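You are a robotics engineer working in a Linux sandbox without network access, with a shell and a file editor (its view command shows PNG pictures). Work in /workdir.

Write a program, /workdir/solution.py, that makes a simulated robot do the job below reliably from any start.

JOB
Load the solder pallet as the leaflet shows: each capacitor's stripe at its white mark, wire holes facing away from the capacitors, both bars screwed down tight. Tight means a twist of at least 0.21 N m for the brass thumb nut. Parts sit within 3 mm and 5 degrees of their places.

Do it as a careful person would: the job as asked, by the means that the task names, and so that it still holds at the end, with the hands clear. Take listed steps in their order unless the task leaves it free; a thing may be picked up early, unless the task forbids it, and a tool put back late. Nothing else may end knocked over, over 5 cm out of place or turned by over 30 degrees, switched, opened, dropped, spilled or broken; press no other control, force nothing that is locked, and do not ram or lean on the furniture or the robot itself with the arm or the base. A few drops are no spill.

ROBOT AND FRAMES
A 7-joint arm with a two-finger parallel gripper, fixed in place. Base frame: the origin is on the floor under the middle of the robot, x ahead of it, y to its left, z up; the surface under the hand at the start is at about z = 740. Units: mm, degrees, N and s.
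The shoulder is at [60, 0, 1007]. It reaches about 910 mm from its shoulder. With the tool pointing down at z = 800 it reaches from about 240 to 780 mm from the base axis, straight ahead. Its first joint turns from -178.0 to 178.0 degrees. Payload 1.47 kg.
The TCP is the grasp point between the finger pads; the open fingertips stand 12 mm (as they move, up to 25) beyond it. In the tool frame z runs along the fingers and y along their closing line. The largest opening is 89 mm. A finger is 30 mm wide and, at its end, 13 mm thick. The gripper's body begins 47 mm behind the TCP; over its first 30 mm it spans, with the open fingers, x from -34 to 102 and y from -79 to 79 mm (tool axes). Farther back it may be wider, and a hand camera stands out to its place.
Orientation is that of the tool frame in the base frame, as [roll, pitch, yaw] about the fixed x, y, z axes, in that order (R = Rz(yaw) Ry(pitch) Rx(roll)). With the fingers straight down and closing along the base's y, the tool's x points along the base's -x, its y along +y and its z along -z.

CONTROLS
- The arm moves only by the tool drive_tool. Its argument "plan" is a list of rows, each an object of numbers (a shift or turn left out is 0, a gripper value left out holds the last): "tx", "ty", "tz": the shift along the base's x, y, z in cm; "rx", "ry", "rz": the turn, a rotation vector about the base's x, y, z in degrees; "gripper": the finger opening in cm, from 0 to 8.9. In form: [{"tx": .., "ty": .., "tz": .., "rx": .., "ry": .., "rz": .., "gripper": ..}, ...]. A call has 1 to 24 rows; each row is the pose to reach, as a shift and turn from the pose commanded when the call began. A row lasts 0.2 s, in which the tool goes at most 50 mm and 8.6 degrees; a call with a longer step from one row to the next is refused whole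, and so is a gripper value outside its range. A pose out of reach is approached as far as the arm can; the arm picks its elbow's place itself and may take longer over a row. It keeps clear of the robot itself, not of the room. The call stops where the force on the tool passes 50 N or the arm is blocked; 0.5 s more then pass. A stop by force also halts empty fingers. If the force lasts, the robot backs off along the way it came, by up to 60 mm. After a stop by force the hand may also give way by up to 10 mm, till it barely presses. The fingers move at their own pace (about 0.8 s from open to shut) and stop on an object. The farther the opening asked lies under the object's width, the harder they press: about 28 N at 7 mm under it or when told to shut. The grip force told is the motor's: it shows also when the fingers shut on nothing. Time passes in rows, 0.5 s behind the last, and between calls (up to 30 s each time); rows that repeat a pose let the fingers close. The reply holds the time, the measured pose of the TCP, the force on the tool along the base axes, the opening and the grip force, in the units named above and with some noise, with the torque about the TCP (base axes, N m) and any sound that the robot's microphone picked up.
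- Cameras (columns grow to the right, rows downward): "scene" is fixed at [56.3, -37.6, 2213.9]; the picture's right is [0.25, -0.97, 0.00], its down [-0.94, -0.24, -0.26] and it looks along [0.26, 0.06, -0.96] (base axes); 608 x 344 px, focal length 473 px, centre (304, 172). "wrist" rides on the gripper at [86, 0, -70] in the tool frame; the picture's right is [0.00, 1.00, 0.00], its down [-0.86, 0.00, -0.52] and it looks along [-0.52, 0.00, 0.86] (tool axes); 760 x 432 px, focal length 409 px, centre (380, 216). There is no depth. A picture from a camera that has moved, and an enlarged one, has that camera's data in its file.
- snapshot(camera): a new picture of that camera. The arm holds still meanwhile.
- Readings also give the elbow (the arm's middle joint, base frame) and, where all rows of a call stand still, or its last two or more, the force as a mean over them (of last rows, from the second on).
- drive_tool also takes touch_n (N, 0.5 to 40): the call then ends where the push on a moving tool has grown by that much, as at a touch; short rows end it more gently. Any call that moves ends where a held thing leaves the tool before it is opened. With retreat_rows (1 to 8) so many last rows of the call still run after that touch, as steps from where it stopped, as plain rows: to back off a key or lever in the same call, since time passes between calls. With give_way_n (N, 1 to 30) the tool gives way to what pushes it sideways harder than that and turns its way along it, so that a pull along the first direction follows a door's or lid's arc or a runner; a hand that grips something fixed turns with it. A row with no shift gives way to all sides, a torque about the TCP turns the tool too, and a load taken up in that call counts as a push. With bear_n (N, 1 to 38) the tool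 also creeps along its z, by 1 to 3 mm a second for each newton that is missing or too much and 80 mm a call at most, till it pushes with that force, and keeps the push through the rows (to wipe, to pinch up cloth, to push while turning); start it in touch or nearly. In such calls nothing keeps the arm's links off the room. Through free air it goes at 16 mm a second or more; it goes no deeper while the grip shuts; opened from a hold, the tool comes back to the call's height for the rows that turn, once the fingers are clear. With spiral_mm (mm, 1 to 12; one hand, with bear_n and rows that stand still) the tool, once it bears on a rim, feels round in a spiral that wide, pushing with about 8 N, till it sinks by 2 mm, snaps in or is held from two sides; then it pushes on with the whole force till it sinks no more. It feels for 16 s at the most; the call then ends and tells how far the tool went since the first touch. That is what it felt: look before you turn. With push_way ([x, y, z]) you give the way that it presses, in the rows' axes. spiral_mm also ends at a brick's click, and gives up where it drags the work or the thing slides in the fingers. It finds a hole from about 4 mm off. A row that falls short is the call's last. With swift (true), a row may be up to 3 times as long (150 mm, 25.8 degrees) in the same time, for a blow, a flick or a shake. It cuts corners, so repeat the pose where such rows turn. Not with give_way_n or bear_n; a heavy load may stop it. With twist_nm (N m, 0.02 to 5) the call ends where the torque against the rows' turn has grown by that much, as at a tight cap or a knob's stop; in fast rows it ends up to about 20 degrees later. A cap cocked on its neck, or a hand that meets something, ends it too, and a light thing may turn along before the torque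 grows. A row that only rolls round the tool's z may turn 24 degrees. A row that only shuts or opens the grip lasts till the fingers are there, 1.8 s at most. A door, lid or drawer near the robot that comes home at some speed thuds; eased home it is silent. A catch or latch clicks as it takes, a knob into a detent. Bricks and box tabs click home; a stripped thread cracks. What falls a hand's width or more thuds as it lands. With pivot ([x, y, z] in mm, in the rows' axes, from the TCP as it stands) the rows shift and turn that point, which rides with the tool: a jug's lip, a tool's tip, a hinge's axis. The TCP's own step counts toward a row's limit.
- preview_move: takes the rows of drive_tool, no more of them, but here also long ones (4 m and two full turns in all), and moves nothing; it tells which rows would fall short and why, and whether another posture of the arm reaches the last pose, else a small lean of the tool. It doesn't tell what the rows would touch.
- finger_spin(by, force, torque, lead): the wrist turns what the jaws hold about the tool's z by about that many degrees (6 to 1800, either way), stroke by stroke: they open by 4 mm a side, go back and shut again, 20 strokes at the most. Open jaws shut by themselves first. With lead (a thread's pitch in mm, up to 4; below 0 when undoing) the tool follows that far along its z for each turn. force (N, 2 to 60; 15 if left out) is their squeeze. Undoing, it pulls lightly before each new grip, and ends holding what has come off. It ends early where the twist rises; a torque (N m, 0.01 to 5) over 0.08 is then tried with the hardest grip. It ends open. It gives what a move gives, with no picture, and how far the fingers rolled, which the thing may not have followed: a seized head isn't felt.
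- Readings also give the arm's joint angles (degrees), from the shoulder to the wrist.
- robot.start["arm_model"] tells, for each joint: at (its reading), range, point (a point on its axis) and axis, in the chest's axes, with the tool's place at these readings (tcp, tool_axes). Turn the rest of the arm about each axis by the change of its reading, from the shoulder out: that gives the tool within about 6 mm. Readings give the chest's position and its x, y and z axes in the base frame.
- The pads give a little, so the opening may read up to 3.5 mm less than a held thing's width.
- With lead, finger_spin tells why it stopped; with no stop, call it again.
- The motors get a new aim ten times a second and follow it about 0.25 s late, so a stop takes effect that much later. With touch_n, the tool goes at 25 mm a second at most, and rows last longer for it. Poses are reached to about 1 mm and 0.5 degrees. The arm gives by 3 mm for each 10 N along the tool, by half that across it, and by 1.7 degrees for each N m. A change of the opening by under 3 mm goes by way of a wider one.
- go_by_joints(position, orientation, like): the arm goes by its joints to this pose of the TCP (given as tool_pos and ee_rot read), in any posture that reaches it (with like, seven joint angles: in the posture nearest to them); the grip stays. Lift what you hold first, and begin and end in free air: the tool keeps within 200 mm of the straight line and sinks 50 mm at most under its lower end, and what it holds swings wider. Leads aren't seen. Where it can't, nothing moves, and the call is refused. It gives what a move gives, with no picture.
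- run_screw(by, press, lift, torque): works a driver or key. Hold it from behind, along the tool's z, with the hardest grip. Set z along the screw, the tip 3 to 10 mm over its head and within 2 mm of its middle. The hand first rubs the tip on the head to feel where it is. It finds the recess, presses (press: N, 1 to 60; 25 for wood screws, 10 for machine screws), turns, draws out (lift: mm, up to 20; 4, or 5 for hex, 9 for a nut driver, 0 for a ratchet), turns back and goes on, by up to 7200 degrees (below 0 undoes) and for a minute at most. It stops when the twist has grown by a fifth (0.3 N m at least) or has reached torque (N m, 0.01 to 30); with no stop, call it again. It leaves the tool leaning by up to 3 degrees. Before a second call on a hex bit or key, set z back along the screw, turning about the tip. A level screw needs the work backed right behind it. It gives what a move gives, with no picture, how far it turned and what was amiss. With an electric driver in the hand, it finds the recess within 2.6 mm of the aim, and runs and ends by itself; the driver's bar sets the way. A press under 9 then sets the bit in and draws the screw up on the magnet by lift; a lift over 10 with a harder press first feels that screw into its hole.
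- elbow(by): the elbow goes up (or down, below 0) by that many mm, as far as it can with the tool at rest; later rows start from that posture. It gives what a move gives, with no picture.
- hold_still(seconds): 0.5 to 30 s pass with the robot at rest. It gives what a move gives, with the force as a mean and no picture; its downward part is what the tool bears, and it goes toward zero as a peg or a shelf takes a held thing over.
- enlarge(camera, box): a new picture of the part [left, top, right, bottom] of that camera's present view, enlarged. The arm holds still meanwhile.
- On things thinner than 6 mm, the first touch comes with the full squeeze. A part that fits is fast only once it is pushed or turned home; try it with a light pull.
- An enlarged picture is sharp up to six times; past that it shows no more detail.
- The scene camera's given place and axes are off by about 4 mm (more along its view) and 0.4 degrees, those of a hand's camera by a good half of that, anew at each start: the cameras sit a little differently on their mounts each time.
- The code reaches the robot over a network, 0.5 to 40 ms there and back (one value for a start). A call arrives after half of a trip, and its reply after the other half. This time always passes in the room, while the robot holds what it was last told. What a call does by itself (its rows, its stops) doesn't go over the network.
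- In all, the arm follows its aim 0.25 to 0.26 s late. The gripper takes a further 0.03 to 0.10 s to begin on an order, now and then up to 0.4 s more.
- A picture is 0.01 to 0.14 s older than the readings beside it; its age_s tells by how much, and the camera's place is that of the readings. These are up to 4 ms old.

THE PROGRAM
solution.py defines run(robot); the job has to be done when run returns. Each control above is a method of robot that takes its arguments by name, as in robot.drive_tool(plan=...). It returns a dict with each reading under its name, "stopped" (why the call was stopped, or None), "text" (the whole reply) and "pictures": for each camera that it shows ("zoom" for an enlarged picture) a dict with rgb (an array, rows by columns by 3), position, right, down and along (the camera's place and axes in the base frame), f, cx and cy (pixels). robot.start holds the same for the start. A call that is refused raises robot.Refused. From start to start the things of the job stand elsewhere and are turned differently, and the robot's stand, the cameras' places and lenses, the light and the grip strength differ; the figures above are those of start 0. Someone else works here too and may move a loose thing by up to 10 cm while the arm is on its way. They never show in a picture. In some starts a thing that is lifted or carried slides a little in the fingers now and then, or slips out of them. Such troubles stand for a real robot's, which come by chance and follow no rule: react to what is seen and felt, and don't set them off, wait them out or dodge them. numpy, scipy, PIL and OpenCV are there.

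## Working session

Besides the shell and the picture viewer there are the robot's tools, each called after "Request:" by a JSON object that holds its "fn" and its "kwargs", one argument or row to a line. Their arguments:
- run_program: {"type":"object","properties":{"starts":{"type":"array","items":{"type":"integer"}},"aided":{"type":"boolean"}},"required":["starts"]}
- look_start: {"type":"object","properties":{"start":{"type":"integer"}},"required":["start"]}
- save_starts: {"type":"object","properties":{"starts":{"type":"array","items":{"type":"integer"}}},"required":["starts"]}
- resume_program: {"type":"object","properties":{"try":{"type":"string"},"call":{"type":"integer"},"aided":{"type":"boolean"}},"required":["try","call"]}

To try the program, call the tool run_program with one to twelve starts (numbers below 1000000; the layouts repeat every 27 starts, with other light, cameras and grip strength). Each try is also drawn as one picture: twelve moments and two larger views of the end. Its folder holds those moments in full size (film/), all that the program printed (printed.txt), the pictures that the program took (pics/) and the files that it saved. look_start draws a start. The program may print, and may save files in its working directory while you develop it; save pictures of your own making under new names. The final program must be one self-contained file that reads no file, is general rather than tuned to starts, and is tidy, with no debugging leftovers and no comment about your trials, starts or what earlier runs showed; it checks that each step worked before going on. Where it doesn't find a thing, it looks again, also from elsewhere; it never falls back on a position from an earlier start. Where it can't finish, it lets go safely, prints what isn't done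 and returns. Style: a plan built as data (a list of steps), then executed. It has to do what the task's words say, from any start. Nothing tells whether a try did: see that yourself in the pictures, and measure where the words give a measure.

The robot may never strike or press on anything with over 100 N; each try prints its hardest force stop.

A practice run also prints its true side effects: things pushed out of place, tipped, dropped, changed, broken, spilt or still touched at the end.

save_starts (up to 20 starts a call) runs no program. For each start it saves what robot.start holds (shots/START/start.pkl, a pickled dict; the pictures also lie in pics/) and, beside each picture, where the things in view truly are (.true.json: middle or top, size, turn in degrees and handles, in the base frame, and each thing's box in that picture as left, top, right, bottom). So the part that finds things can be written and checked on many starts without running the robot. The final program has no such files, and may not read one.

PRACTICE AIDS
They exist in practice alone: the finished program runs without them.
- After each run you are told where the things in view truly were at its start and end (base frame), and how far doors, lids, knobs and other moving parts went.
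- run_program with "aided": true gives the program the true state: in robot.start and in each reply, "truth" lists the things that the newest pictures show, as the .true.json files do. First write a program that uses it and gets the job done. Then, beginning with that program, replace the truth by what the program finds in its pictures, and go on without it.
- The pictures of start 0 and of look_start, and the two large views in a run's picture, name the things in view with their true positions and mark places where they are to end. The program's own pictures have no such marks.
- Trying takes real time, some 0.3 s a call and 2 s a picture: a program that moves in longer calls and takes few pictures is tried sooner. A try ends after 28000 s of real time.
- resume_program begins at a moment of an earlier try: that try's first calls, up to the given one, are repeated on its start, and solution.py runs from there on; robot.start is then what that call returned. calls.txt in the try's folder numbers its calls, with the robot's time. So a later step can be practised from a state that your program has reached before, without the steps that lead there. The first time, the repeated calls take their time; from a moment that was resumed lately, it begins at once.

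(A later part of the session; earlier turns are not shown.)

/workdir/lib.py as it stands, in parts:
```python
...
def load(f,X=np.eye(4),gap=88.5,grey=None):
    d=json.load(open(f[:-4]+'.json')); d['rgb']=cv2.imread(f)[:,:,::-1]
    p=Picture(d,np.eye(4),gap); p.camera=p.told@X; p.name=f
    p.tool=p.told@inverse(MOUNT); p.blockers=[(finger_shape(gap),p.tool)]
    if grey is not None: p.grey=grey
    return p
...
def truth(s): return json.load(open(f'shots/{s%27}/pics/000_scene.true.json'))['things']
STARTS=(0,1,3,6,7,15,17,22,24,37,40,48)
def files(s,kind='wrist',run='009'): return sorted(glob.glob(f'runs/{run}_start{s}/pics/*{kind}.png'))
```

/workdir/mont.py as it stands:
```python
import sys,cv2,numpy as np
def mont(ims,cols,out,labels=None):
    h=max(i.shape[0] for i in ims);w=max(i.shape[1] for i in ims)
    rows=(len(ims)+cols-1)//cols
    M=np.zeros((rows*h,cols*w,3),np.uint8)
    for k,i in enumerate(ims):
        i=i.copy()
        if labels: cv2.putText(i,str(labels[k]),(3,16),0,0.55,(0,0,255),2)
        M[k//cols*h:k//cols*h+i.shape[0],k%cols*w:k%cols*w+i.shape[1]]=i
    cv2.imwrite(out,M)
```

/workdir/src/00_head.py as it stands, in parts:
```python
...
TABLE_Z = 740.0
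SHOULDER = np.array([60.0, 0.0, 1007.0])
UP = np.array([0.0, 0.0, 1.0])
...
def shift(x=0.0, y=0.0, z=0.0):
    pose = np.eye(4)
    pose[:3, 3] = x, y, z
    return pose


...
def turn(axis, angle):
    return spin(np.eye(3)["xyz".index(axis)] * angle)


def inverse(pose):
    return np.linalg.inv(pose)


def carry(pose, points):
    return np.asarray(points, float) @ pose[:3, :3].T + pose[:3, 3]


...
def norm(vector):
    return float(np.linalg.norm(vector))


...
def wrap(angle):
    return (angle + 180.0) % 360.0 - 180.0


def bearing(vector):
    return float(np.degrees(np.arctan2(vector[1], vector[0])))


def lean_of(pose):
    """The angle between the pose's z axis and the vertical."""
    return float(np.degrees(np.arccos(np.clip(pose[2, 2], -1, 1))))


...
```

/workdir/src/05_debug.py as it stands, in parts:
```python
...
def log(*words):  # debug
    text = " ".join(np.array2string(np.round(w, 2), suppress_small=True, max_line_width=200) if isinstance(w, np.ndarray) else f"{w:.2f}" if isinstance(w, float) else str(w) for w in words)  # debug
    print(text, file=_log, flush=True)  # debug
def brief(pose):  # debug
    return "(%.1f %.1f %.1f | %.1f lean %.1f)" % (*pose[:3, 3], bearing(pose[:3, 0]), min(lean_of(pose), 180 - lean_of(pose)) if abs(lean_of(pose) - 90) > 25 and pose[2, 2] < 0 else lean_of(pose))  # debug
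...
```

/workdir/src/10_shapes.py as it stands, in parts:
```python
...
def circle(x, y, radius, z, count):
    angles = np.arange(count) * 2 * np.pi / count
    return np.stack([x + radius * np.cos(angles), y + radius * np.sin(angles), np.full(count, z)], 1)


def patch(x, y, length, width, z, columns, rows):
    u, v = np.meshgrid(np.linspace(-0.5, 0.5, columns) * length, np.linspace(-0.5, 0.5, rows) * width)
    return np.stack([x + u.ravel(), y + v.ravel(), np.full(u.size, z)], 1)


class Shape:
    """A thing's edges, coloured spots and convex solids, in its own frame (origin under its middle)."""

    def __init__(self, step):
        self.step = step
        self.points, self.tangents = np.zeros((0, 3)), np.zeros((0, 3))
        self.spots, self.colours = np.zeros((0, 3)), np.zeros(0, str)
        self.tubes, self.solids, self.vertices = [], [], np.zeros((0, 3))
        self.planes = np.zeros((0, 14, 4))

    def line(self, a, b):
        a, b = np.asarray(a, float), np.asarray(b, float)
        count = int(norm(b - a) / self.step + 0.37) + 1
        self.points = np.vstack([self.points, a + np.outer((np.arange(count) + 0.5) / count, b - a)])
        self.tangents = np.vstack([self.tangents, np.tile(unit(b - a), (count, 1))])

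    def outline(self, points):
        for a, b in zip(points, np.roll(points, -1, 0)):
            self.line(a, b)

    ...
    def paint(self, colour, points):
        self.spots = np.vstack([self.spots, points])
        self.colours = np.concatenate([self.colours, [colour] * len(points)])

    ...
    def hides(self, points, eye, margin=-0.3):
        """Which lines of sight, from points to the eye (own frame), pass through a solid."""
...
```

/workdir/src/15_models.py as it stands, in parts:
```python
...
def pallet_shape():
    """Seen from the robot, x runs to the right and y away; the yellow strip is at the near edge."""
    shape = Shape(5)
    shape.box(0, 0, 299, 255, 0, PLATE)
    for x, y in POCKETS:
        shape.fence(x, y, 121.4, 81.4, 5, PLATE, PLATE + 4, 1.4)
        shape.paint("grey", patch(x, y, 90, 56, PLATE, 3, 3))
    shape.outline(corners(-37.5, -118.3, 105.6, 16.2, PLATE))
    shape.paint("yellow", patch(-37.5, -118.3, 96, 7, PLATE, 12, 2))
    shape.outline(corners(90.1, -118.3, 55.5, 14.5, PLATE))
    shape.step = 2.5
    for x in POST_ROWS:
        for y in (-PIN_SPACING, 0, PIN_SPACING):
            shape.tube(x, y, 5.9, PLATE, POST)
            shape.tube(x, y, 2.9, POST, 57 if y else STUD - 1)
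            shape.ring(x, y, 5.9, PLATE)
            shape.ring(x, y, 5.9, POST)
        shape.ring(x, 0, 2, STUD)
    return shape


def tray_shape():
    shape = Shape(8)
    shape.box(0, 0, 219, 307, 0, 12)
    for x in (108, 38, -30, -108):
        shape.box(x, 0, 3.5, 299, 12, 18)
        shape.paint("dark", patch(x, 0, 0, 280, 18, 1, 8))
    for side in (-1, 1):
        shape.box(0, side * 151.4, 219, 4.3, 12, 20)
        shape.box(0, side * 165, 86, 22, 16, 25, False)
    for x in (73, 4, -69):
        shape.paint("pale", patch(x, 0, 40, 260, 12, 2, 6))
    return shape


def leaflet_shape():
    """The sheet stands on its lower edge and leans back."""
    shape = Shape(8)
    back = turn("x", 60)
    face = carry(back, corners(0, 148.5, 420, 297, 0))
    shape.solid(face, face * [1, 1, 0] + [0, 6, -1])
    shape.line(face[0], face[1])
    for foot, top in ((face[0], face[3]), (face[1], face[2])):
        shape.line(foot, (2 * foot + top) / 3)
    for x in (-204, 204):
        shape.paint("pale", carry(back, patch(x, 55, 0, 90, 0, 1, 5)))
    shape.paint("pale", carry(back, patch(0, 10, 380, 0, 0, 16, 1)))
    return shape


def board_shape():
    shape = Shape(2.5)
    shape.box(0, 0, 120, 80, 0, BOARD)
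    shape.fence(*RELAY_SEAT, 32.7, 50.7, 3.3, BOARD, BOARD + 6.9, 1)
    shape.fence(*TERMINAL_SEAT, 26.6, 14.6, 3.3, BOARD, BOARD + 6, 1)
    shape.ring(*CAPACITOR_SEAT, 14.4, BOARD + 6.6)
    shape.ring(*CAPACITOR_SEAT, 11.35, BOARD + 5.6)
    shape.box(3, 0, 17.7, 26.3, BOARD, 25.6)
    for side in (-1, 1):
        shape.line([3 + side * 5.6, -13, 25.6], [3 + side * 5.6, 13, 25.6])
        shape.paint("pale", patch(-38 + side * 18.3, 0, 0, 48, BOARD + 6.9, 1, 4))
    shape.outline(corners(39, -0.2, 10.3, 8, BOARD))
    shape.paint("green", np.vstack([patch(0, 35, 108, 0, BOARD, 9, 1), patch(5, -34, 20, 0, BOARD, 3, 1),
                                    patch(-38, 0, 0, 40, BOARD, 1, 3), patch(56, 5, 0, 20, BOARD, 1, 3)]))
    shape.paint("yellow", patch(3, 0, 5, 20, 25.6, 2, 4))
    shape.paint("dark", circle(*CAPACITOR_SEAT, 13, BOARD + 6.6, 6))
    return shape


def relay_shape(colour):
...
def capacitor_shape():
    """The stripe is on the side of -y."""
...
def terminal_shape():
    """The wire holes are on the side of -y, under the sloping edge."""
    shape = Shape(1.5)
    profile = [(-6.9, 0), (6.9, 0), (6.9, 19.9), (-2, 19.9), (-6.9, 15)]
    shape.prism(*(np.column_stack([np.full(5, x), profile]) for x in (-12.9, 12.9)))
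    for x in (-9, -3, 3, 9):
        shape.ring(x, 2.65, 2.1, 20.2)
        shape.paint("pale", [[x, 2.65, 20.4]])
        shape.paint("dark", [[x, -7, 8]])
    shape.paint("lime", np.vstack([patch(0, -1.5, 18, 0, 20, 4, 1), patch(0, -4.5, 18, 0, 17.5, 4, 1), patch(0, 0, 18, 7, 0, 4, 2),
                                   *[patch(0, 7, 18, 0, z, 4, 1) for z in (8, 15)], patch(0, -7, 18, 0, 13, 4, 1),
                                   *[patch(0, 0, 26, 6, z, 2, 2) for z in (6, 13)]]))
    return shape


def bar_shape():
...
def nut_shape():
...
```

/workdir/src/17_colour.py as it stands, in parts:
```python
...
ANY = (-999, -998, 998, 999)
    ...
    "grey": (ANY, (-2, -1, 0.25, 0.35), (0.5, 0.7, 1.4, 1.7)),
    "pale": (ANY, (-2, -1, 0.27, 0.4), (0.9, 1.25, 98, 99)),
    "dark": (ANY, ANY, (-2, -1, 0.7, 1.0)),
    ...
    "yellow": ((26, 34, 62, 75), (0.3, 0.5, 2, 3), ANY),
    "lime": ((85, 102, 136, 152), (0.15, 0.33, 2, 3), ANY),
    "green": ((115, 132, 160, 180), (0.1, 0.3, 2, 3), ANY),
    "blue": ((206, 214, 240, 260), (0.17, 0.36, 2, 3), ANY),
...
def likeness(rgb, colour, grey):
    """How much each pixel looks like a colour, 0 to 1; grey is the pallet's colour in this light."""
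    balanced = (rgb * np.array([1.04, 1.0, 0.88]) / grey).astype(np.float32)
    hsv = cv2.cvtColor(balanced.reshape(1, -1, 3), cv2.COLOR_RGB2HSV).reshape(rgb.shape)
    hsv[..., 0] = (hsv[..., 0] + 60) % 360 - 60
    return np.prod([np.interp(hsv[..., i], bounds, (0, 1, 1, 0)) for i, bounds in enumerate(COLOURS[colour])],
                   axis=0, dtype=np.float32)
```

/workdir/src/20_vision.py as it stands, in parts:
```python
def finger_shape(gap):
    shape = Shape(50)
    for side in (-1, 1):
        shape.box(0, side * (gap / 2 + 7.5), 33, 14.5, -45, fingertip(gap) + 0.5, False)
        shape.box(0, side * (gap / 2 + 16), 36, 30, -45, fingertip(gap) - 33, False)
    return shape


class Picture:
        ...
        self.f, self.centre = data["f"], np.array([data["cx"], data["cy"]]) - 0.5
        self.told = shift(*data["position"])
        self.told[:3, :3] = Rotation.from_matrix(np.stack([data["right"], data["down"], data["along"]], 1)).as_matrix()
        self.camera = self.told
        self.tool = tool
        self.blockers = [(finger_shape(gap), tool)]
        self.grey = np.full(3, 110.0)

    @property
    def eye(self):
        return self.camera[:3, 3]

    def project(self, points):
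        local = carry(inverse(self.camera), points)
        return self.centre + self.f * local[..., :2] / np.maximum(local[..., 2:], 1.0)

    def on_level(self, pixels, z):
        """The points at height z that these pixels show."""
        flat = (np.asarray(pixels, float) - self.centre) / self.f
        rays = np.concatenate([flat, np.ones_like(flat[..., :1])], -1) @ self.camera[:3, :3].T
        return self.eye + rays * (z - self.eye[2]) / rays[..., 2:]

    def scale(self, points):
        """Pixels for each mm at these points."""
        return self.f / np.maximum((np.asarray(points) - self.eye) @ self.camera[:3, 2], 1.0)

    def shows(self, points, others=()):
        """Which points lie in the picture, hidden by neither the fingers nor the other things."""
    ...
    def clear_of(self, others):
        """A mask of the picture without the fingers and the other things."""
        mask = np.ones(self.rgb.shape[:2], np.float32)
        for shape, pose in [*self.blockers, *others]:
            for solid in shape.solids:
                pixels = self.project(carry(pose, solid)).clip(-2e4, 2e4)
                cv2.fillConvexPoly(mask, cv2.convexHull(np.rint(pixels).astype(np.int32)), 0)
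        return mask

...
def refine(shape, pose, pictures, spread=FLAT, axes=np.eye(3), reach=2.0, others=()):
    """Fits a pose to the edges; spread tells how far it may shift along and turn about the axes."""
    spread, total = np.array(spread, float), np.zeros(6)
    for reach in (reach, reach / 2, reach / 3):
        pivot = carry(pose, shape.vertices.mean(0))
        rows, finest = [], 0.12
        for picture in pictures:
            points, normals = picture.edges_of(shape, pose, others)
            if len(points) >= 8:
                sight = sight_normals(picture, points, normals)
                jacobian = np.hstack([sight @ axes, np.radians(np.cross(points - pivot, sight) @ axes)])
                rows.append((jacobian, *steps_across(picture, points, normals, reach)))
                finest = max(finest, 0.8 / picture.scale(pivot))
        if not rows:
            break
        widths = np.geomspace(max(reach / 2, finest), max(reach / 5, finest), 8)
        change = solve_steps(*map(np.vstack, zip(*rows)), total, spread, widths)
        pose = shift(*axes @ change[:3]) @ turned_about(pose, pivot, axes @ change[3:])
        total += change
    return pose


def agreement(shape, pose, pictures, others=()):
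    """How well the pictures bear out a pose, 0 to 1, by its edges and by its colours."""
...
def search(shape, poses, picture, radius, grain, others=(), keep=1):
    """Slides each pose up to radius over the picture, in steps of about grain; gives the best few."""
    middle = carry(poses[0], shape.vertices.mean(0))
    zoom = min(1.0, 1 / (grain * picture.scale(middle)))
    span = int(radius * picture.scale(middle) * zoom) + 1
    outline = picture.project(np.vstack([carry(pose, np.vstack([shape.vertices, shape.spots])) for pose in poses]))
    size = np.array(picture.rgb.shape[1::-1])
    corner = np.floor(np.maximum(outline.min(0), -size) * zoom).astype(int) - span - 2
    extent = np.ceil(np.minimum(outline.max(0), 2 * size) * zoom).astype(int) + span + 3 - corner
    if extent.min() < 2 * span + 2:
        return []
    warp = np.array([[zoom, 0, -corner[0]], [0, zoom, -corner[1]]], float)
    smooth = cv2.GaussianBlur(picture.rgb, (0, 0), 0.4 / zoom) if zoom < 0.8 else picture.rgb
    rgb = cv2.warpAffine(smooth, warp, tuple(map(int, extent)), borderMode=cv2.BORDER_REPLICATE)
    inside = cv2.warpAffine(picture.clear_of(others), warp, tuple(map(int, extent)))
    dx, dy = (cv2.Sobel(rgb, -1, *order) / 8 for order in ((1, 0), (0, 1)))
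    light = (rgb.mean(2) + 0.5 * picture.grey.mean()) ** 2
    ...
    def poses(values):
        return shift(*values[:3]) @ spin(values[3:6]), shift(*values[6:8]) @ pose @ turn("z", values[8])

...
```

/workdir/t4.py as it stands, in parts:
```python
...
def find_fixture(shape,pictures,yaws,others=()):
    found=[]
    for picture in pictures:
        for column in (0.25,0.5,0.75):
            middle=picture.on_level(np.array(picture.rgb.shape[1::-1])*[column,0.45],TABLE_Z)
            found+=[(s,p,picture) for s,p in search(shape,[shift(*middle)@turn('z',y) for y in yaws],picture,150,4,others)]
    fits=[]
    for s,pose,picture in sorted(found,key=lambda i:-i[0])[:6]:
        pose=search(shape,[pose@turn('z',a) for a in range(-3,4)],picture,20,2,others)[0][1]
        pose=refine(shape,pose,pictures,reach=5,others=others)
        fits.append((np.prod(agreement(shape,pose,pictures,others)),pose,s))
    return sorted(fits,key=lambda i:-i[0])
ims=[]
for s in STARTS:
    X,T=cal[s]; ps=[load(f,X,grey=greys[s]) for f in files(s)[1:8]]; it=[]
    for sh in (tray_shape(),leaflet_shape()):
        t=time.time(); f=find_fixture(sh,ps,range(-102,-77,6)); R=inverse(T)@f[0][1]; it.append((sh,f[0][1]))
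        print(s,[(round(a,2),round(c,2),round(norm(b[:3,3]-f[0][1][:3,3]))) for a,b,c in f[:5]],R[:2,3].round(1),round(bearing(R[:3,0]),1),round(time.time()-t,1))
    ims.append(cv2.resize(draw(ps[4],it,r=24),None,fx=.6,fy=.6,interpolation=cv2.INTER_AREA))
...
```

View /workdir/view/a.png

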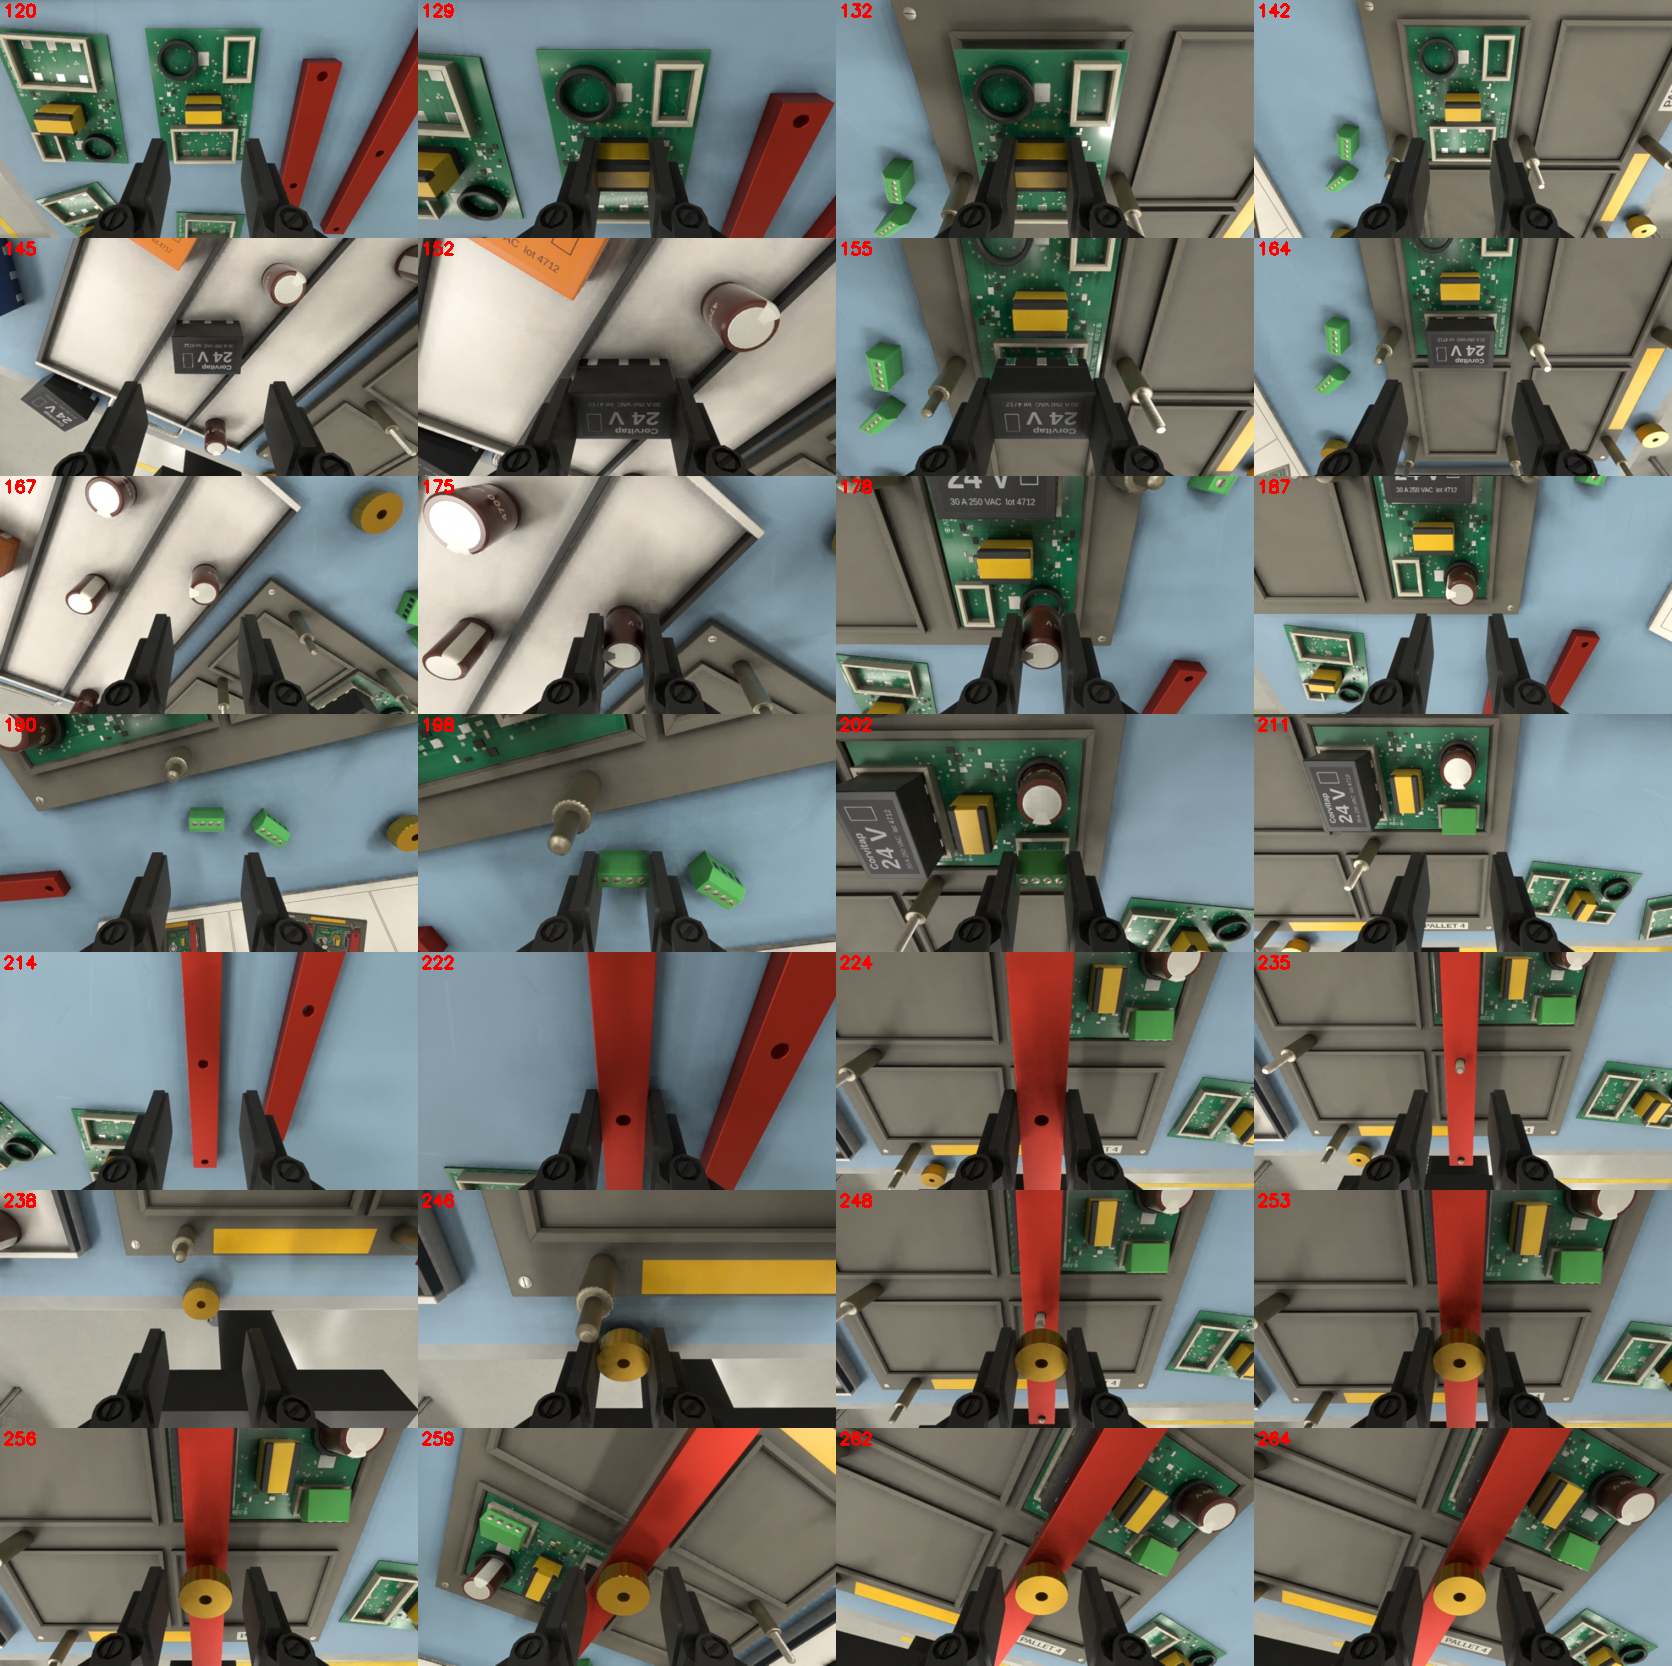

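```bash
cd /workdir && python - <<'E'
s=open('src/17_colour.py').read()
s=s.replace('"pale": (ANY, (-2, -1, 0.27, 0.4)','"pale": (ANY, (-2, -1, 0.17, 0.25)')
open('src/17_colour.py','w').write(s)
s=open('src/20_vision.py').read()
s=s.replace("middle = carry(poses[0], shape.vertices.mean(0))","middle = carry(poses[0], shape.middle)").replace("carry(pose, shape.vertices.mean(0))","carry(pose, shape.middle)")
s=s.replace("np.vstack([shape.vertices, shape.spots])) for pose in poses]))","np.vstack([shape.points, shape.spots])) for pose in poses]))")
s=s.replace("""np.maximum(outline.min(0), -size) * zoom).astype(int) - span - 2""","""np.maximum(outline.min(0), -size) * zoom).astype(int) - span - 4""").replace("+ span + 3 - corner","+ span + 5 - corner")
open('src/20_vision.py','w').write(s)
s=open('src/10_shapes.py').read()
s=s.replace('''    def line(self, a, b):''','''    @property
    def middle(self):
        return (self.points.min(0) + self.points.max(0)) / 2

    def line(self, a, b):''')
open('src/10_shapes.py','w').write(s)
s=open('src/15_models.py').read()
s=s.replace("""    shape.paint("pale", carry(back, patch(0, 10, 380, 0, 0, 16, 1)))
""","""    shape.paint("pale", carry(back, patch(0, 50, 380, 84, 0, 10, 2)))
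""")
open('src/15_models.py','w').write(s)
s=open('t4.py').read()
s=s.replace("pose=search(shape,[pose@turn('z',a) for a in range(-3,4)],picture,20,2,others)[0][1]","""for radius,grain in ((50,3),(12,1.5)):
            pose=max([(0,pose)]+search(shape,[pose@turn('z',a*grain/2) for a in range(-3,4)],picture,radius,grain,others),key=lambda i:i[0])[1]""")
s=s.replace("it=[]","it=[(pallet_shape(),T)]").replace("range(-102,-77,6))","range(-102,-77,6),it)").replace("for s in STARTS:","for s in STARTS:\n    if s in (6,37): continue")
s=s.replace("(round(a,2),round(c,2),round(norm(b[:3,3]-f[0][1][:3,3])))","'%.2f/%.2f/%d'%(a,c,norm(b[:3,3]-f[0][1][:3,3]))").replace("        print(s,","        if len(it)==3: print(s,")
open('t4.py','w').write(s)
E
python t4.py
```

```text
0 ['0.83/0.53/0', '0.83/0.56/0', '0.49/0.54/117', '0.00/0.50/563', '0.00/0.49/572'] [-35.8 270. ] -1.4 1.0
1 ['0.82/0.62/0', '0.82/0.65/0', '0.67/0.54/466', '0.66/0.77/468', '0.00/0.54/578'] [-90.7 283.7] 6.6 1.1
3 ['0.85/0.57/0', '0.85/0.68/0', '0.75/0.61/7', '0.00/0.53/572', '0.00/0.53/533'] [ 45.  275.2] -0.4 1.0
7 ['0.83/0.62/0', '0.59/0.62/122', '0.58/0.48/492', '0.52/0.63/135', '0.00/0.52/559'] [  5.  293.1] -5.1 1.2
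15 ['0.86/0.55/0', '0.60/0.68/482', '0.59/0.56/484', '0.57/0.54/488', '0.54/0.62/115'] [ 31.  294.3] 4.7 1.3
17 ['0.84/0.57/0', '0.63/0.54/478', '0.50/0.68/33', '0.46/0.54/140', '0.46/0.56/140'] [-38.1 295.2] 4.2 1.2
22 ['0.81/0.52/0', '0.75/0.58/10', '0.64/0.74/459', '0.63/0.57/458', '0.56/0.51/499'] [ 60.3 273.4] 0.9 1.2
24 ['0.59/0.56/0', '0.58/0.50/582', '0.58/0.56/175', '0.57/0.54/80', '0.00/0.53/555'] [-25.9 281.8] 2.7 1.1
40 ['0.89/0.61/0', '0.89/0.69/0', '0.58/0.62/114', '0.00/0.51/594', '0.00/0.49/583'] [-19.9 283.4] 0.8 1.1
48 ['0.83/0.53/0', '0.83/0.65/0', '0.28/0.54/178', '0.00/0.55/599', '0.00/0.53/613'] [ 67.8 300.4] 0.4 1.1
```

```bash
cd /workdir && python - <<'E'
s=open('src/17_colour.py').read()
s=s.replace('"lime": ((85, 102, 136, 152), (0.15, 0.33, 2, 3), ANY)','"lime": ((85, 100, 130, 144), (0.12, 0.3, 2, 3), ANY)').replace('"green": ((115, 132, 160, 180), (0.1, 0.3, 2, 3), ANY)','"green": ((85, 100, 160, 180), (0.1, 0.28, 2, 3), ANY)')
open('src/17_colour.py','w').write(s)
s=open('src/10_shapes.py').read()
s=s.replace('''    def __init__(self, step):
        self.step = step
''','''    def __init__(self, step, deck=0.0):
        self.step, self.deck = step, deck
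''').replace('''(origin under its middle)."""
''','''(origin under its middle).

    Edge points lie step apart. Up to the height of its deck it is a floor that other things may lie on.
    """
''')
open('src/10_shapes.py','w').write(s)
s=open('src/20_vision.py').read()
s=s.replace("""            for solid in shape.solids:
""","""            for solid in (solid for solid in shape.solids if solid[:, 2].max() > shape.deck):
""").replace("shape = Shape(50)","shape = Shape(50, -99)")
open('src/20_vision.py','w').write(s)
s=open('src/15_models.py').read()
s=s.replace("shape = Shape(5)","shape = Shape(5, 20)").replace("shape = Shape(8)\n    shape.box","shape = Shape(8, 30)\n    shape.box").replace("shape = Shape(2.5)","shape = Shape(2.5, 10)")
s=s.replace('''    shape.paint("lime", np.vstack([patch(0, -1.5, 18, 0, 20, 4, 1), patch(0, -4.5, 18, 0, 17.5, 4, 1), patch(0, 0, 18, 7, 0, 4, 2),
                                   *[patch(0, 7, 18, 0, z, 4, 1) for z in (8, 15)], patch(0, -7, 18, 0, 13, 4, 1),
                                   *[patch(0, 0, 26, 6, z, 2, 2) for z in (6, 13)]]))
''','''    shape.paint("lime", np.vstack([patch(0, -1.5, 18, 0, 20, 4, 1), patch(0, -4.5, 18, 0, 17.5, 4, 1)]))
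    shape.paint("green", np.vstack([patch(0, 0, 18, 7, 0, 4, 2), patch(0, -7, 18, 0, 13, 4, 1),
                                    *[patch(0, 7, 18, 0, z, 4, 1) for z in (8, 15)],
                                    *[patch(0, 0, 26, 6, z, 2, 2) for z in (6, 13)]]))
''')
s+='''

PALLET, TRAY, LEAFLET = pallet_shape(), tray_shape(), leaflet_shape()

# count: how many there are. colour, blob: the patch (and its radius) that gives one away from afar.
# period: the turn after which it looks the same, 0 if round. rests: how it can lie, upright first.
# grips: (the closing line's bearing in its own frame, or None for its z; the width there); middle: of the grip.
Kind = namedtuple("Kind", "name shape count colour blob period rests grips middle")
UPRIGHT, OVERTURNED = np.eye(4), turn("x", 180)


def relay_kind(colour, count):
    return Kind(f"{colour} relay", relay_shape(colour), count, colour, 16, 180,
                [UPRIGHT, turn("y", 90), turn("x", 90), OVERTURNED], [(0, 32), (90, 50), (None, 30)], (0, 0, 16))


BOARDS = Kind("board", board_shape(), 4, "yellow", 7, 360, [UPRIGHT], [(0, 18), (90, 26.2)], (3, 0, 14))
BLUE_RELAYS, BLACK_RELAYS, SPARE_RELAYS = relay_kind("blue", 2), relay_kind("black", 2), relay_kind("orange", 1)
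CAPACITORS = Kind("capacitor", capacitor_shape(), 4, "maroon", 10, 0, [UPRIGHT, turn("x", 90), OVERTURNED],
                  [*((angle, 22) for angle in range(0, 180, 15)), (None, 30)], (0, 0, 16))
TERMINALS = Kind("terminal block", terminal_shape(), 4, "lime", 8, 360,
                 [UPRIGHT, turn("x", -90), turn("x", 90), turn("y", 90), turn("y", -90), OVERTURNED],
                 [(0, 26), (90, 14), (None, 20)], (0, 0, 10))
BARS = Kind("bar", bar_shape(), 2, "red", 11, 180, [UPRIGHT, turn("y", 90)], [(0, 24), (None, 12)], (0, 0, 4))
NUTS = Kind("thumb nut", nut_shape(), 2, "yellow", 12, 0, [UPRIGHT, OVERTURNED, turn("x", 90)],
            [*((angle, 27.4) for angle in range(0, 180, 15)), (None, 18.3)], (0, 0, 9))
KINDS = [BOARDS, BARS, SPARE_RELAYS, BLUE_RELAYS, NUTS, TERMINALS, BLACK_RELAYS, CAPACITORS]
'''
open('src/15_models.py','w').write(s)
E
cat > src/25_scene.py <<'E'


# ---------------------------------------------------------------- what lies where

SURE, LIKELY = 0.5, 0.3
MAP_CORNER, MAP_SIZE = np.array([-200, -1100]), (1500, 2200)


class Thing:
    def __init__(self, kind, pose, score):
        self.kind, self.pose, self.score = kind, pose, score
        self.seated = False
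        self.failures = 0

    @property
    def middle(self):
        return carry(self.pose, self.kind.shape.middle)


def paint_heights(heights, shape, pose):
    """Raises a map of heights (1 mm cells) to the upper side of a thing."""
    for solid, planes in zip(shape.solids, shape.planes):
        cells = carry(pose, solid)[:, :2] - MAP_CORNER
        low, high = (np.clip(corner, 0, MAP_SIZE).astype(int) for corner in (cells.min(0), cells.max(0) + 2))
        x, y = np.mgrid[low[0]:high[0], low[1]:high[1]] + MAP_CORNER[:, None, None]
        top, bottom = np.full(x.shape, 2000.0), np.zeros(x.shape)
        for a, b, c, d in planes @ inverse(pose):
            level = (0.4 - d - a * x - b * y) / (c if abs(c) > 1e-6 else 1e-6)
            top, bottom = (np.minimum(top, level), bottom) if c >= -1e-6 else (top, np.maximum(bottom, level))
        region = heights[low[0]:high[0], low[1]:high[1]]
        np.maximum(region, np.where(top >= bottom, top - 0.4, 0), out=region, casting="unsafe")


def heights_at(heights, points):
    cells = np.rint(np.asarray(points)[..., :2] - MAP_CORNER).astype(int).clip(0, np.array(MAP_SIZE) - 1)
    return heights[cells[..., 0], cells[..., 1]]


def resting(shape, rest, yaw, point):
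    """The pose in which a thing lies in this way with its middle over a point of the floor."""
    pose = turn("z", yaw) @ rest
    return shift(*(point - [*carry(pose, shape.middle)[:2], carry(pose, shape.vertices)[:, 2].min()])) @ pose


def score_of(shape, pose, pictures, others=()):
    return float(np.prod(agreement(shape, pose, pictures, others)))


def best_of(found):
    return max(found, key=lambda item: item[0], default=(0.0, None))


class Scene:
    """The fixtures and the parts as they were last seen."""

    def __init__(self):
        self.fixtures = {}
        self.things = []
        self.ground = np.full(MAP_SIZE, TABLE_Z, np.float32)

    def of_kind(self, kind):
        return [thing for thing in self.things if thing.kind is kind]

    def bodies(self, near=None, without=None):
        things = [thing for thing in self.things if thing is not without and (near is None or norm(thing.middle - near) < 190)]
        return [*self.fixtures.items(), *((thing.kind.shape, thing.pose) for thing in things)]

    def heights(self, without=None):
        heights = self.ground.copy()
        for shape, pose in self.bodies(without=without)[len(self.fixtures):]:
            paint_heights(heights, shape, pose)
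        return heights

    def add_fixture(self, shape, pose):
        self.fixtures[shape] = pose
        self.ground[:] = TABLE_Z
        for body in self.fixtures.items():
            paint_heights(self.ground, *body)

    def find_fixture(self, shape, pictures, yaws):
        """The best fit of a large thing anywhere in the pictures: (score, pose)."""
        others, found, fits = [body for body in self.fixtures.items() if body[0] is not shape], [], []
        for picture in pictures:
            for column in (0.25, 0.5, 0.75):
                middle = picture.on_level(np.array(picture.rgb.shape[1::-1]) * [column, 0.45], TABLE_Z)
                poses = [shift(*middle) @ turn("z", yaw) for yaw in yaws]
                found += [(*item, picture) for item in search(shape, poses, picture, 150, 3.5, others)]
        for _, pose, picture in sorted(found, key=lambda item: -item[0])[:8]:
            for radius, grain in ((50, 3), (12, 1.5)):
                poses = [pose @ turn("z", step * grain / 2) for step in range(-3, 4)]
                pose = best_of([(-9, pose), *search(shape, poses, picture, radius, grain, others)])[1]
            pose = refine(shape, pose, pictures, reach=4, others=others)
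            middles = carry(inverse(pose), np.array([other[:3, 3] for _, other in others] + [SHOULDER * [1, 1, 0]]))
            if not shape.hides(middles, np.array([0, 0, 1e5])).any():
                fits.append((score_of(shape, pose, pictures, others), pose))
        return best_of(fits)

    def floors_near(self, point, radius):
        """The heights of the larger level surfaces round a point."""
        levels = np.rint(heights_at(self.ground, point + patch(0, 0, 2 * radius, 2 * radius, 0, 9, 9)))
        floors = [float(level) for level in np.unique(levels) if (levels == level).mean() > 0.15 and level < TABLE_Z + 14]
        return [floor for floor in floors if not any(0 < other - floor < 3 for other in floors)] or [TABLE_Z]

    def fit(self, kind, rests, picture, pixel, radius, pictures, without=None):
        """The best fit of a part that shows near a pixel and lies in one of these ways: (score, pose)."""
        shape, fits = kind.shape, []
        point = picture.on_level(pixel, TABLE_Z + 20)
        others = self.bodies(point, without)
        step = 280 / np.linalg.norm(shape.vertices - shape.middle, axis=1).max()
        for floor in self.floors_near(point, 18):
            spot = picture.on_level(pixel, floor + 1.4 * shape.middle[2]) * [1, 1, 0] + floor * UP
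            for rest in rests:
                period = kind.period if abs(rest[2, 2]) > 0.5 else 360
                poses = [resting(shape, rest, yaw, spot) for yaw in np.arange(0, period or 1, step)]
                for _, pose in search(shape, poses, picture, radius, 1.3, others, keep=3):
                    pose = refine(shape, pose, pictures, reach=2.5, others=others)
                    afloat = abs(np.median(heights_at(self.ground, carry(pose, shape.points))) - floor) > 3
                    fits.append((score_of(shape, pose, pictures, others) * (0.8 if afloat else 1), pose))
        return best_of(fits)

    def identify(self, kind, picture, pixel, radius, pictures, without=None):
        """Fits a part upright, and failing that lying or leaning."""
        best = self.fit(kind, kind.rests[:1], picture, pixel, radius, pictures, without)
        if best[0] < SURE:
            score, pose = self.fit(kind, kind.rests[1:], picture, pixel, radius, pictures, without)
            best = best_of([best, (score - 0.04, pose)])
        return best

    def blobs(self, kind, pictures):
        """Patches of a kind's colour that belong to nothing known, the plainest first: (picture, pixel)."""
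        found = []
        for picture in pictures:
            size = np.array(picture.rgb.shape[1::-1])
            sigma = 0.6 * kind.blob * picture.scale(picture.on_level(size / 2, TABLE_Z + 20))
            like = likeness(picture.rgb, kind.colour, picture.grey) * picture.clear_of(self.bodies())
            heat = cv2.GaussianBlur(like, (0, 0), sigma) - 0.8 * cv2.GaussianBlur(like, (0, 0), 2.5 * sigma)
            peaks = (heat >= cv2.dilate(heat, np.ones((int(3 * sigma) | 1,) * 2))) & (heat > 0.06)
            for pixel in np.argwhere(peaks)[:, ::-1]:
                point = picture.on_level(pixel, TABLE_Z + 20)
                if point[0] > 130 and norm(point - SHOULDER) < 1000:
                    whole = picture.shows(point + circle(0, 0, 2.5 * kind.blob, 0, 8)).mean()
                    found.append((heat[pixel[1], pixel[0]] * whole ** 2, picture, pixel))
        return [item[1:] for item in sorted(found, key=lambda item: -item[0])]

    def detect(self, kind, pictures, tries=8):
        """Adds the parts of a kind that the pictures show, till all are accounted for."""
        reach = 130 if kind is BARS else kind.blob + 4
        for picture, pixel in self.blobs(kind, pictures):
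            if tries == 0 or sum(thing.score >= SURE for thing in self.of_kind(kind)) >= kind.count:
                break
            if picture.clear_of(self.bodies())[pixel[1], pixel[0]]:
                point = picture.on_level(pixel, TABLE_Z + 20)
                showing = [other for other in pictures if other is picture or other.shows(point[None])[0]]
                score, pose = self.identify(kind, picture, pixel, reach, showing)
                log("  blob", kind.name, point[:2].round(), score, brief(pose) if pose is not None else "")  # debug
                if score >= LIKELY:
                    self.things.append(Thing(kind, pose, score))
                tries -= score < SURE
        for thing in sorted(self.of_kind(kind), key=lambda thing: -thing.score)[kind.count:]:
            self.things.remove(thing)
E
cat > t5.py <<'E'
from lib import *
import pickle,lib
cal=pickle.load(open('cal.pkl','rb')); cal[6]=(shift(-.1,2,1.6),shift(428,119.3,740)@turn('z',-90)); greys=pickle.load(open('col.pkl','rb'))[1]
V='-v' in sys.argv
if not V: lib.log=lambda *a:None
NM={'board':'small circuit board','blue relay':'blue power relay','black relay':'black power relay','capacitor':'capacitor','terminal block':'terminal block'}
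for s in [int(a) for a in sys.argv[1:] if a.isdigit()]:
    X,T=cal[s]; ps=[load(f,X,grey=greys[s]) for f in files(s)[1:8]]; t=time.time()
    sc=Scene(); sc.add_fixture(PALLET,T)
    for sh in (TRAY,LEAFLET):
        a,p=sc.find_fixture(sh,ps,range(-102,-77,6))
        if a>.4: sc.add_fixture(sh,p)
    out=[]
    for k in KINDS:
        sc.detect(k,ps); o=k.name[:5]+':'
        for th in sc.of_kind(k):
            tr=[x for x in truth(s) if x['name']==NM.get(k.name)]
            o+=' %.2f'%th.score
            if tr:
                x=min(tr,key=lambda x:norm(np.array(x['centre'])-th.middle)); d=norm(np.array(x['centre'])-th.middle); a=wrap(x['yaw']-bearing(th.pose[:3,0]))
                a=wrap(a*360/k.period)*k.period/360 if k.period else 0
                if d>2.5 or abs(a)>3 or abs(lean_of(th.pose)-x['tilt'])>3: o+='[d%.0f a%.0f l%.0f/%d]'%(d,a,lean_of(th.pose),x['tilt'])
            elif lean_of(th.pose)>3: o+='[l%.0f]'%lean_of(th.pose)
        if len(sc.of_kind(k))<k.count: o+=' MISSING'
        out.append(o)
    print(s,' | '.join(out),round(time.time()-t),flush=True)
E
export OMP_NUM_THREADS=1 OPENBLAS_NUM_THREADS=1; (python t5.py 0 1 3 7 15 > /tmp/o1 2>&1 &  python t5.py 17 22 24 40 48 > /tmp/o2 2>&1; wait); cat /tmp/o1 /tmp/o2
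```

```text
0 board: 0.85 0.79 0.79 0.79 | bar: 0.74 0.65 | orang: 0.87 | blue : 0.88 0.81 | thumb: 0.65 0.80 | termi: 0.54 0.71 0.68 0.66 | black: 0.58[d2 a-22 l90/0] 0.52[d5 a-1 l0/0] | capac: 0.51 0.53 0.46 0.43[d2 a0 l180/0] 26
1 board: 0.91 0.85 0.90 0.86 | bar: 0.81 0.63 | orang: 0.91 | blue : 0.84 0.85 | thumb: 0.73 0.74 | termi: 0.71 0.67 0.78 0.80 | black: 0.89 0.87 | capac: 0.62 0.60 0.44 0.60 32
3 board: 0.89 0.85 0.82 MISSING | bar: 0.84 0.56 | orang: 0.92 | blue : 0.65 0.86 | thumb: 0.70 0.71 | termi: 0.84 0.64 0.71 0.78 | black: 0.74 0.76 | capac: 0.62 0.46 0.58 0.66[d64 a0 l90/0] 34
7 board: 0.85 0.83 0.87 0.87 | bar: 0.70 0.89 | orang: 0.93 | blue : 0.86 0.91 | thumb: 0.84 0.73 | termi: 0.83 0.75 0.69 0.64 | black: 0.87 0.81 | capac: 0.62 0.53 0.60 0.53[d65 a0 l90/0] 26
15 board: 0.79 0.79 0.83 0.80 | bar: 0.71 0.62 | orang: 0.84 | blue : 0.85 0.84 | thumb: 0.68 0.70 | termi: 0.57[d1 a177 l90/90] 0.68 0.77 0.80 | black: 0.80 0.76 | capac: 0.50 0.49 0.46 0.72[d99 a0 l90/0] 18
17 board: 0.91 0.88 0.83 0.89[d116 a19 l0/0] | bar: 0.71 0.65 | orang: 0.88 | blue : 0.70 0.90 | thumb: 0.74 0.72 | termi: 0.79 0.64 0.76 0.74 | black: 0.87 0.85 | capac: 0.59 0.71 0.58 0.60 25
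22 board: 0.86 0.87 0.82 0.85 | bar: 0.75 0.70 | orang: 0.88 | blue : 0.79 0.87 | thumb: 0.74 0.73 | termi: 0.80 0.68 0.83 0.81 | black: 0.87 0.81 | capac: 0.32[d5 a0 l90/71] 0.64 0.57 0.59 26
24 board: 0.80 0.85 0.83 MISSING | bar: 0.75 0.73 | orang: 0.92 | blue : 0.87 0.82 | thumb: 0.71 0.73 | termi: 0.70 0.84 0.62 0.65 | black: 0.78 0.77 | capac: 0.50[d3 a0 l0/0] 0.62 0.54 0.60 28
40 board: 0.90 0.87 0.85 0.84 | bar: 0.84 0.62 | orang: 0.90 | blue : 0.85 0.91 | thumb: 0.72 0.71 | termi: 0.71 0.78 0.70 0.79 | black: 0.93 0.72 | capac: 0.51 0.52 0.71 0.54 16
48 board: 0.86 0.86 0.81 MISSING | bar: 0.70 0.74 | orang: 0.90 | blue : 0.64 0.84 | thumb: 0.70 0.71 | termi: 0.65 0.59 0.74 0.81 | black: 0.80 0.80 | capac: 0.65 0.48 0.60 0.52 29
```

```bash
cd /workdir && export OMP_NUM_THREADS=1 OPENBLAS_NUM_THREADS=1; cat >> t5.py <<'E'
    pickle.dump([(th.kind.name,th.pose,th.score) for th in sc.things]+[('fix',p,0) for p in sc.fixtures.values()],open(f'/tmp/sc{s}.pkl','wb'))
E
(python t5.py -v 0 3 > /tmp/o1 2>&1 &  python t5.py -v 7 15 > /tmp/o2 2>&1; wait); cat /tmp/o1 /tmp/o2 | grep 'capacitor\|black relay' | cut -c1-100; python - <<'E'
from lib import *
for s in (3,24,48): print(s,[t['centre'][:2] for t in truth(s) if 'board' in t['name']])
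E
```

```text
  blob black relay [335. 372.] 0.58 (307.5 393.1 755.8 | -4.0 lean 90.0)
  blob black relay [464. 283.] 0.52 (454.5 301.9 751.8 | 33.6 lean 0.0)
  blob capacitor [597. 308.] 0.51 (598.0 302.2 751.7 | 0.0 lean 0.0)
  blob capacitor [373. 243.] 0.53 (369.7 242.7 751.7 | -0.0 lean 0.0)
  blob capacitor [518. 295.] 0.46 (518.6 289.9 751.7 | 0.0 lean 0.0)
  blob capacitor [578. 214.] 0.43 (578.6 220.5 780.5 | 0.0 lean 0.0)
  blob capacitor [526. 385.] 0.09 (509.6 373.6 762.9 | 135.1 lean 90.0)
  blob capacitor [511. 346.] 0.11 (497.3 361.3 762.9 | 67.7 lean 90.0)
  blob capacitor [518. 345.] 0.14 (507.1 358.7 762.9 | 91.7 lean 90.0)
  blob capacitor [526. 374.] 0.14 (507.1 358.8 762.9 | 91.6 lean 90.0)
  blob capacitor [509. 407.] 0.15 (500.5 380.0 762.9 | 179.7 lean 90.0)
  blob black relay [343. 470.] 0.74 (326.9 472.6 739.8 | 177.1 lean 0.0)
  blob black relay [533. 543.] 0.76 (534.7 531.7 739.8 | 20.3 lean 0.0)
  blob capacitor [524. 238.] 0.35 (519.5 219.7 750.9 | 167.7 lean 90.0)
  blob capacitor [483. 366.] 0.62 (482.4 360.7 751.7 | 0.0 lean 0.0)
  blob capacitor [414. 272.] 0.46 (408.6 274.5 751.7 | -0.0 lean 0.0)
  blob capacitor [599. 272.] 0.58 (604.5 269.3 751.7 | 0.0 lean 0.0)
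  blob capacitor [532. 441.] 0.09 (536.5 445.9 751.7 | -0.0 lean 0.0)
  blob capacitor [ 629. -363.] 0.27 (633.6 -333.3 750.9 | 2.4 lean 90.0)
  blob capacitor [515. 405.] 0.18 (500.3 417.1 762.9 | 89.8 lean 90.0)
  blob capacitor [532. 437.] 0.17 (504.8 427.6 762.9 | 65.8 lean 90.0)
  blob capacitor [515. 402.] 0.66 (527.6 417.2 762.9 | -89.4 lean 90.0)
  blob capacitor [504. 470.] 0.23 (526.0 456.7 762.9 | -91.1 lean 90.0)
  blob capacitor [527. 469.] 0.14 (498.7 457.3 762.9 | 88.3 lean 90.0)
  blob black relay [400. 344.] 0.87 (381.4 347.7 739.8 | 98.2 lean 0.0)
  blob black relay [656. 212.] 0.81 (663.2 223.8 739.8 | 156.2 lean 0.0)
  blob capacitor [325. 280.] 0.43 (322.1 284.4 780.5 | -0.0 lean 0.0)
  blob capacitor [571. 125.] 0.62 (573.1 129.7 751.7 | -0.0 lean 0.0)
  blob capacitor [417. 199.] 0.53 (418.6 193.8 751.7 | 0.0 lean 0.0)
  blob capacitor [496. 216.] 0.60 (492.9 212.0 751.7 | 0.0 lean 0.0)
  blob capacitor [466. 254.] 0.18 (467.5 261.8 780.5 | 0.0 lean 0.0)
  blob capacitor [462. 315.] 0.17 (477.1 307.5 762.9 | -91.5 lean 90.0)
  blob capacitor [472. 253.] 0.53 (476.7 268.1 762.9 | -90.4 lean 90.0)
  blob black relay [799. 393.] 0.80 (783.9 394.4 739.8 | 95.9 lean 0.0)
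  blob black relay [751. 320.] 0.76 (742.1 329.1 739.8 | 51.6 lean 0.0)
  blob capacitor [458. 416.] 0.50 (455.4 413.6 751.7 | -0.0 lean 0.0)
  blob capacitor [596. 353.] 0.49 (597.0 348.7 751.7 | 0.0 lean 0.0)
  blob capacitor [629. 408.] 0.46 (628.9 402.2 751.7 | 0.0 lean 0.0)
  blob capacitor [412. 378.] 0.40 (410.8 370.4 751.7 | -0.0 lean 0.0)
  blob capacitor [556. 455.] 0.72 (540.4 469.7 762.9 | 87.7 lean 90.0)
  blob capacitor [561. 455.] 0.20 (560.8 488.9 762.9 | -3.5 lean 90.0)
  blob capacitor [574. 491.] 0.07 (580.9 496.4 751.7 | -0.0 lean 0.0)
  blob capacitor [565. 521.] 0.36 (561.0 500.9 780.5 | 0.0 lean 0.0)
  blob capacitor [541. 523.] 0.13 (567.4 513.4 762.9 | -78.9 lean 90.0)
3 [[366.0, -437.0], [376.0, -219.0], [541.0, -366.0], [538.0, -168.0]]
24 [[451.0, -446.0], [384.0, -170.0], [807.0, -260.0], [493.0, -192.0]]
48 [[385.0, -417.0], [363.0, -272.0], [498.0, -415.0], [497.0, -259.0]]
```

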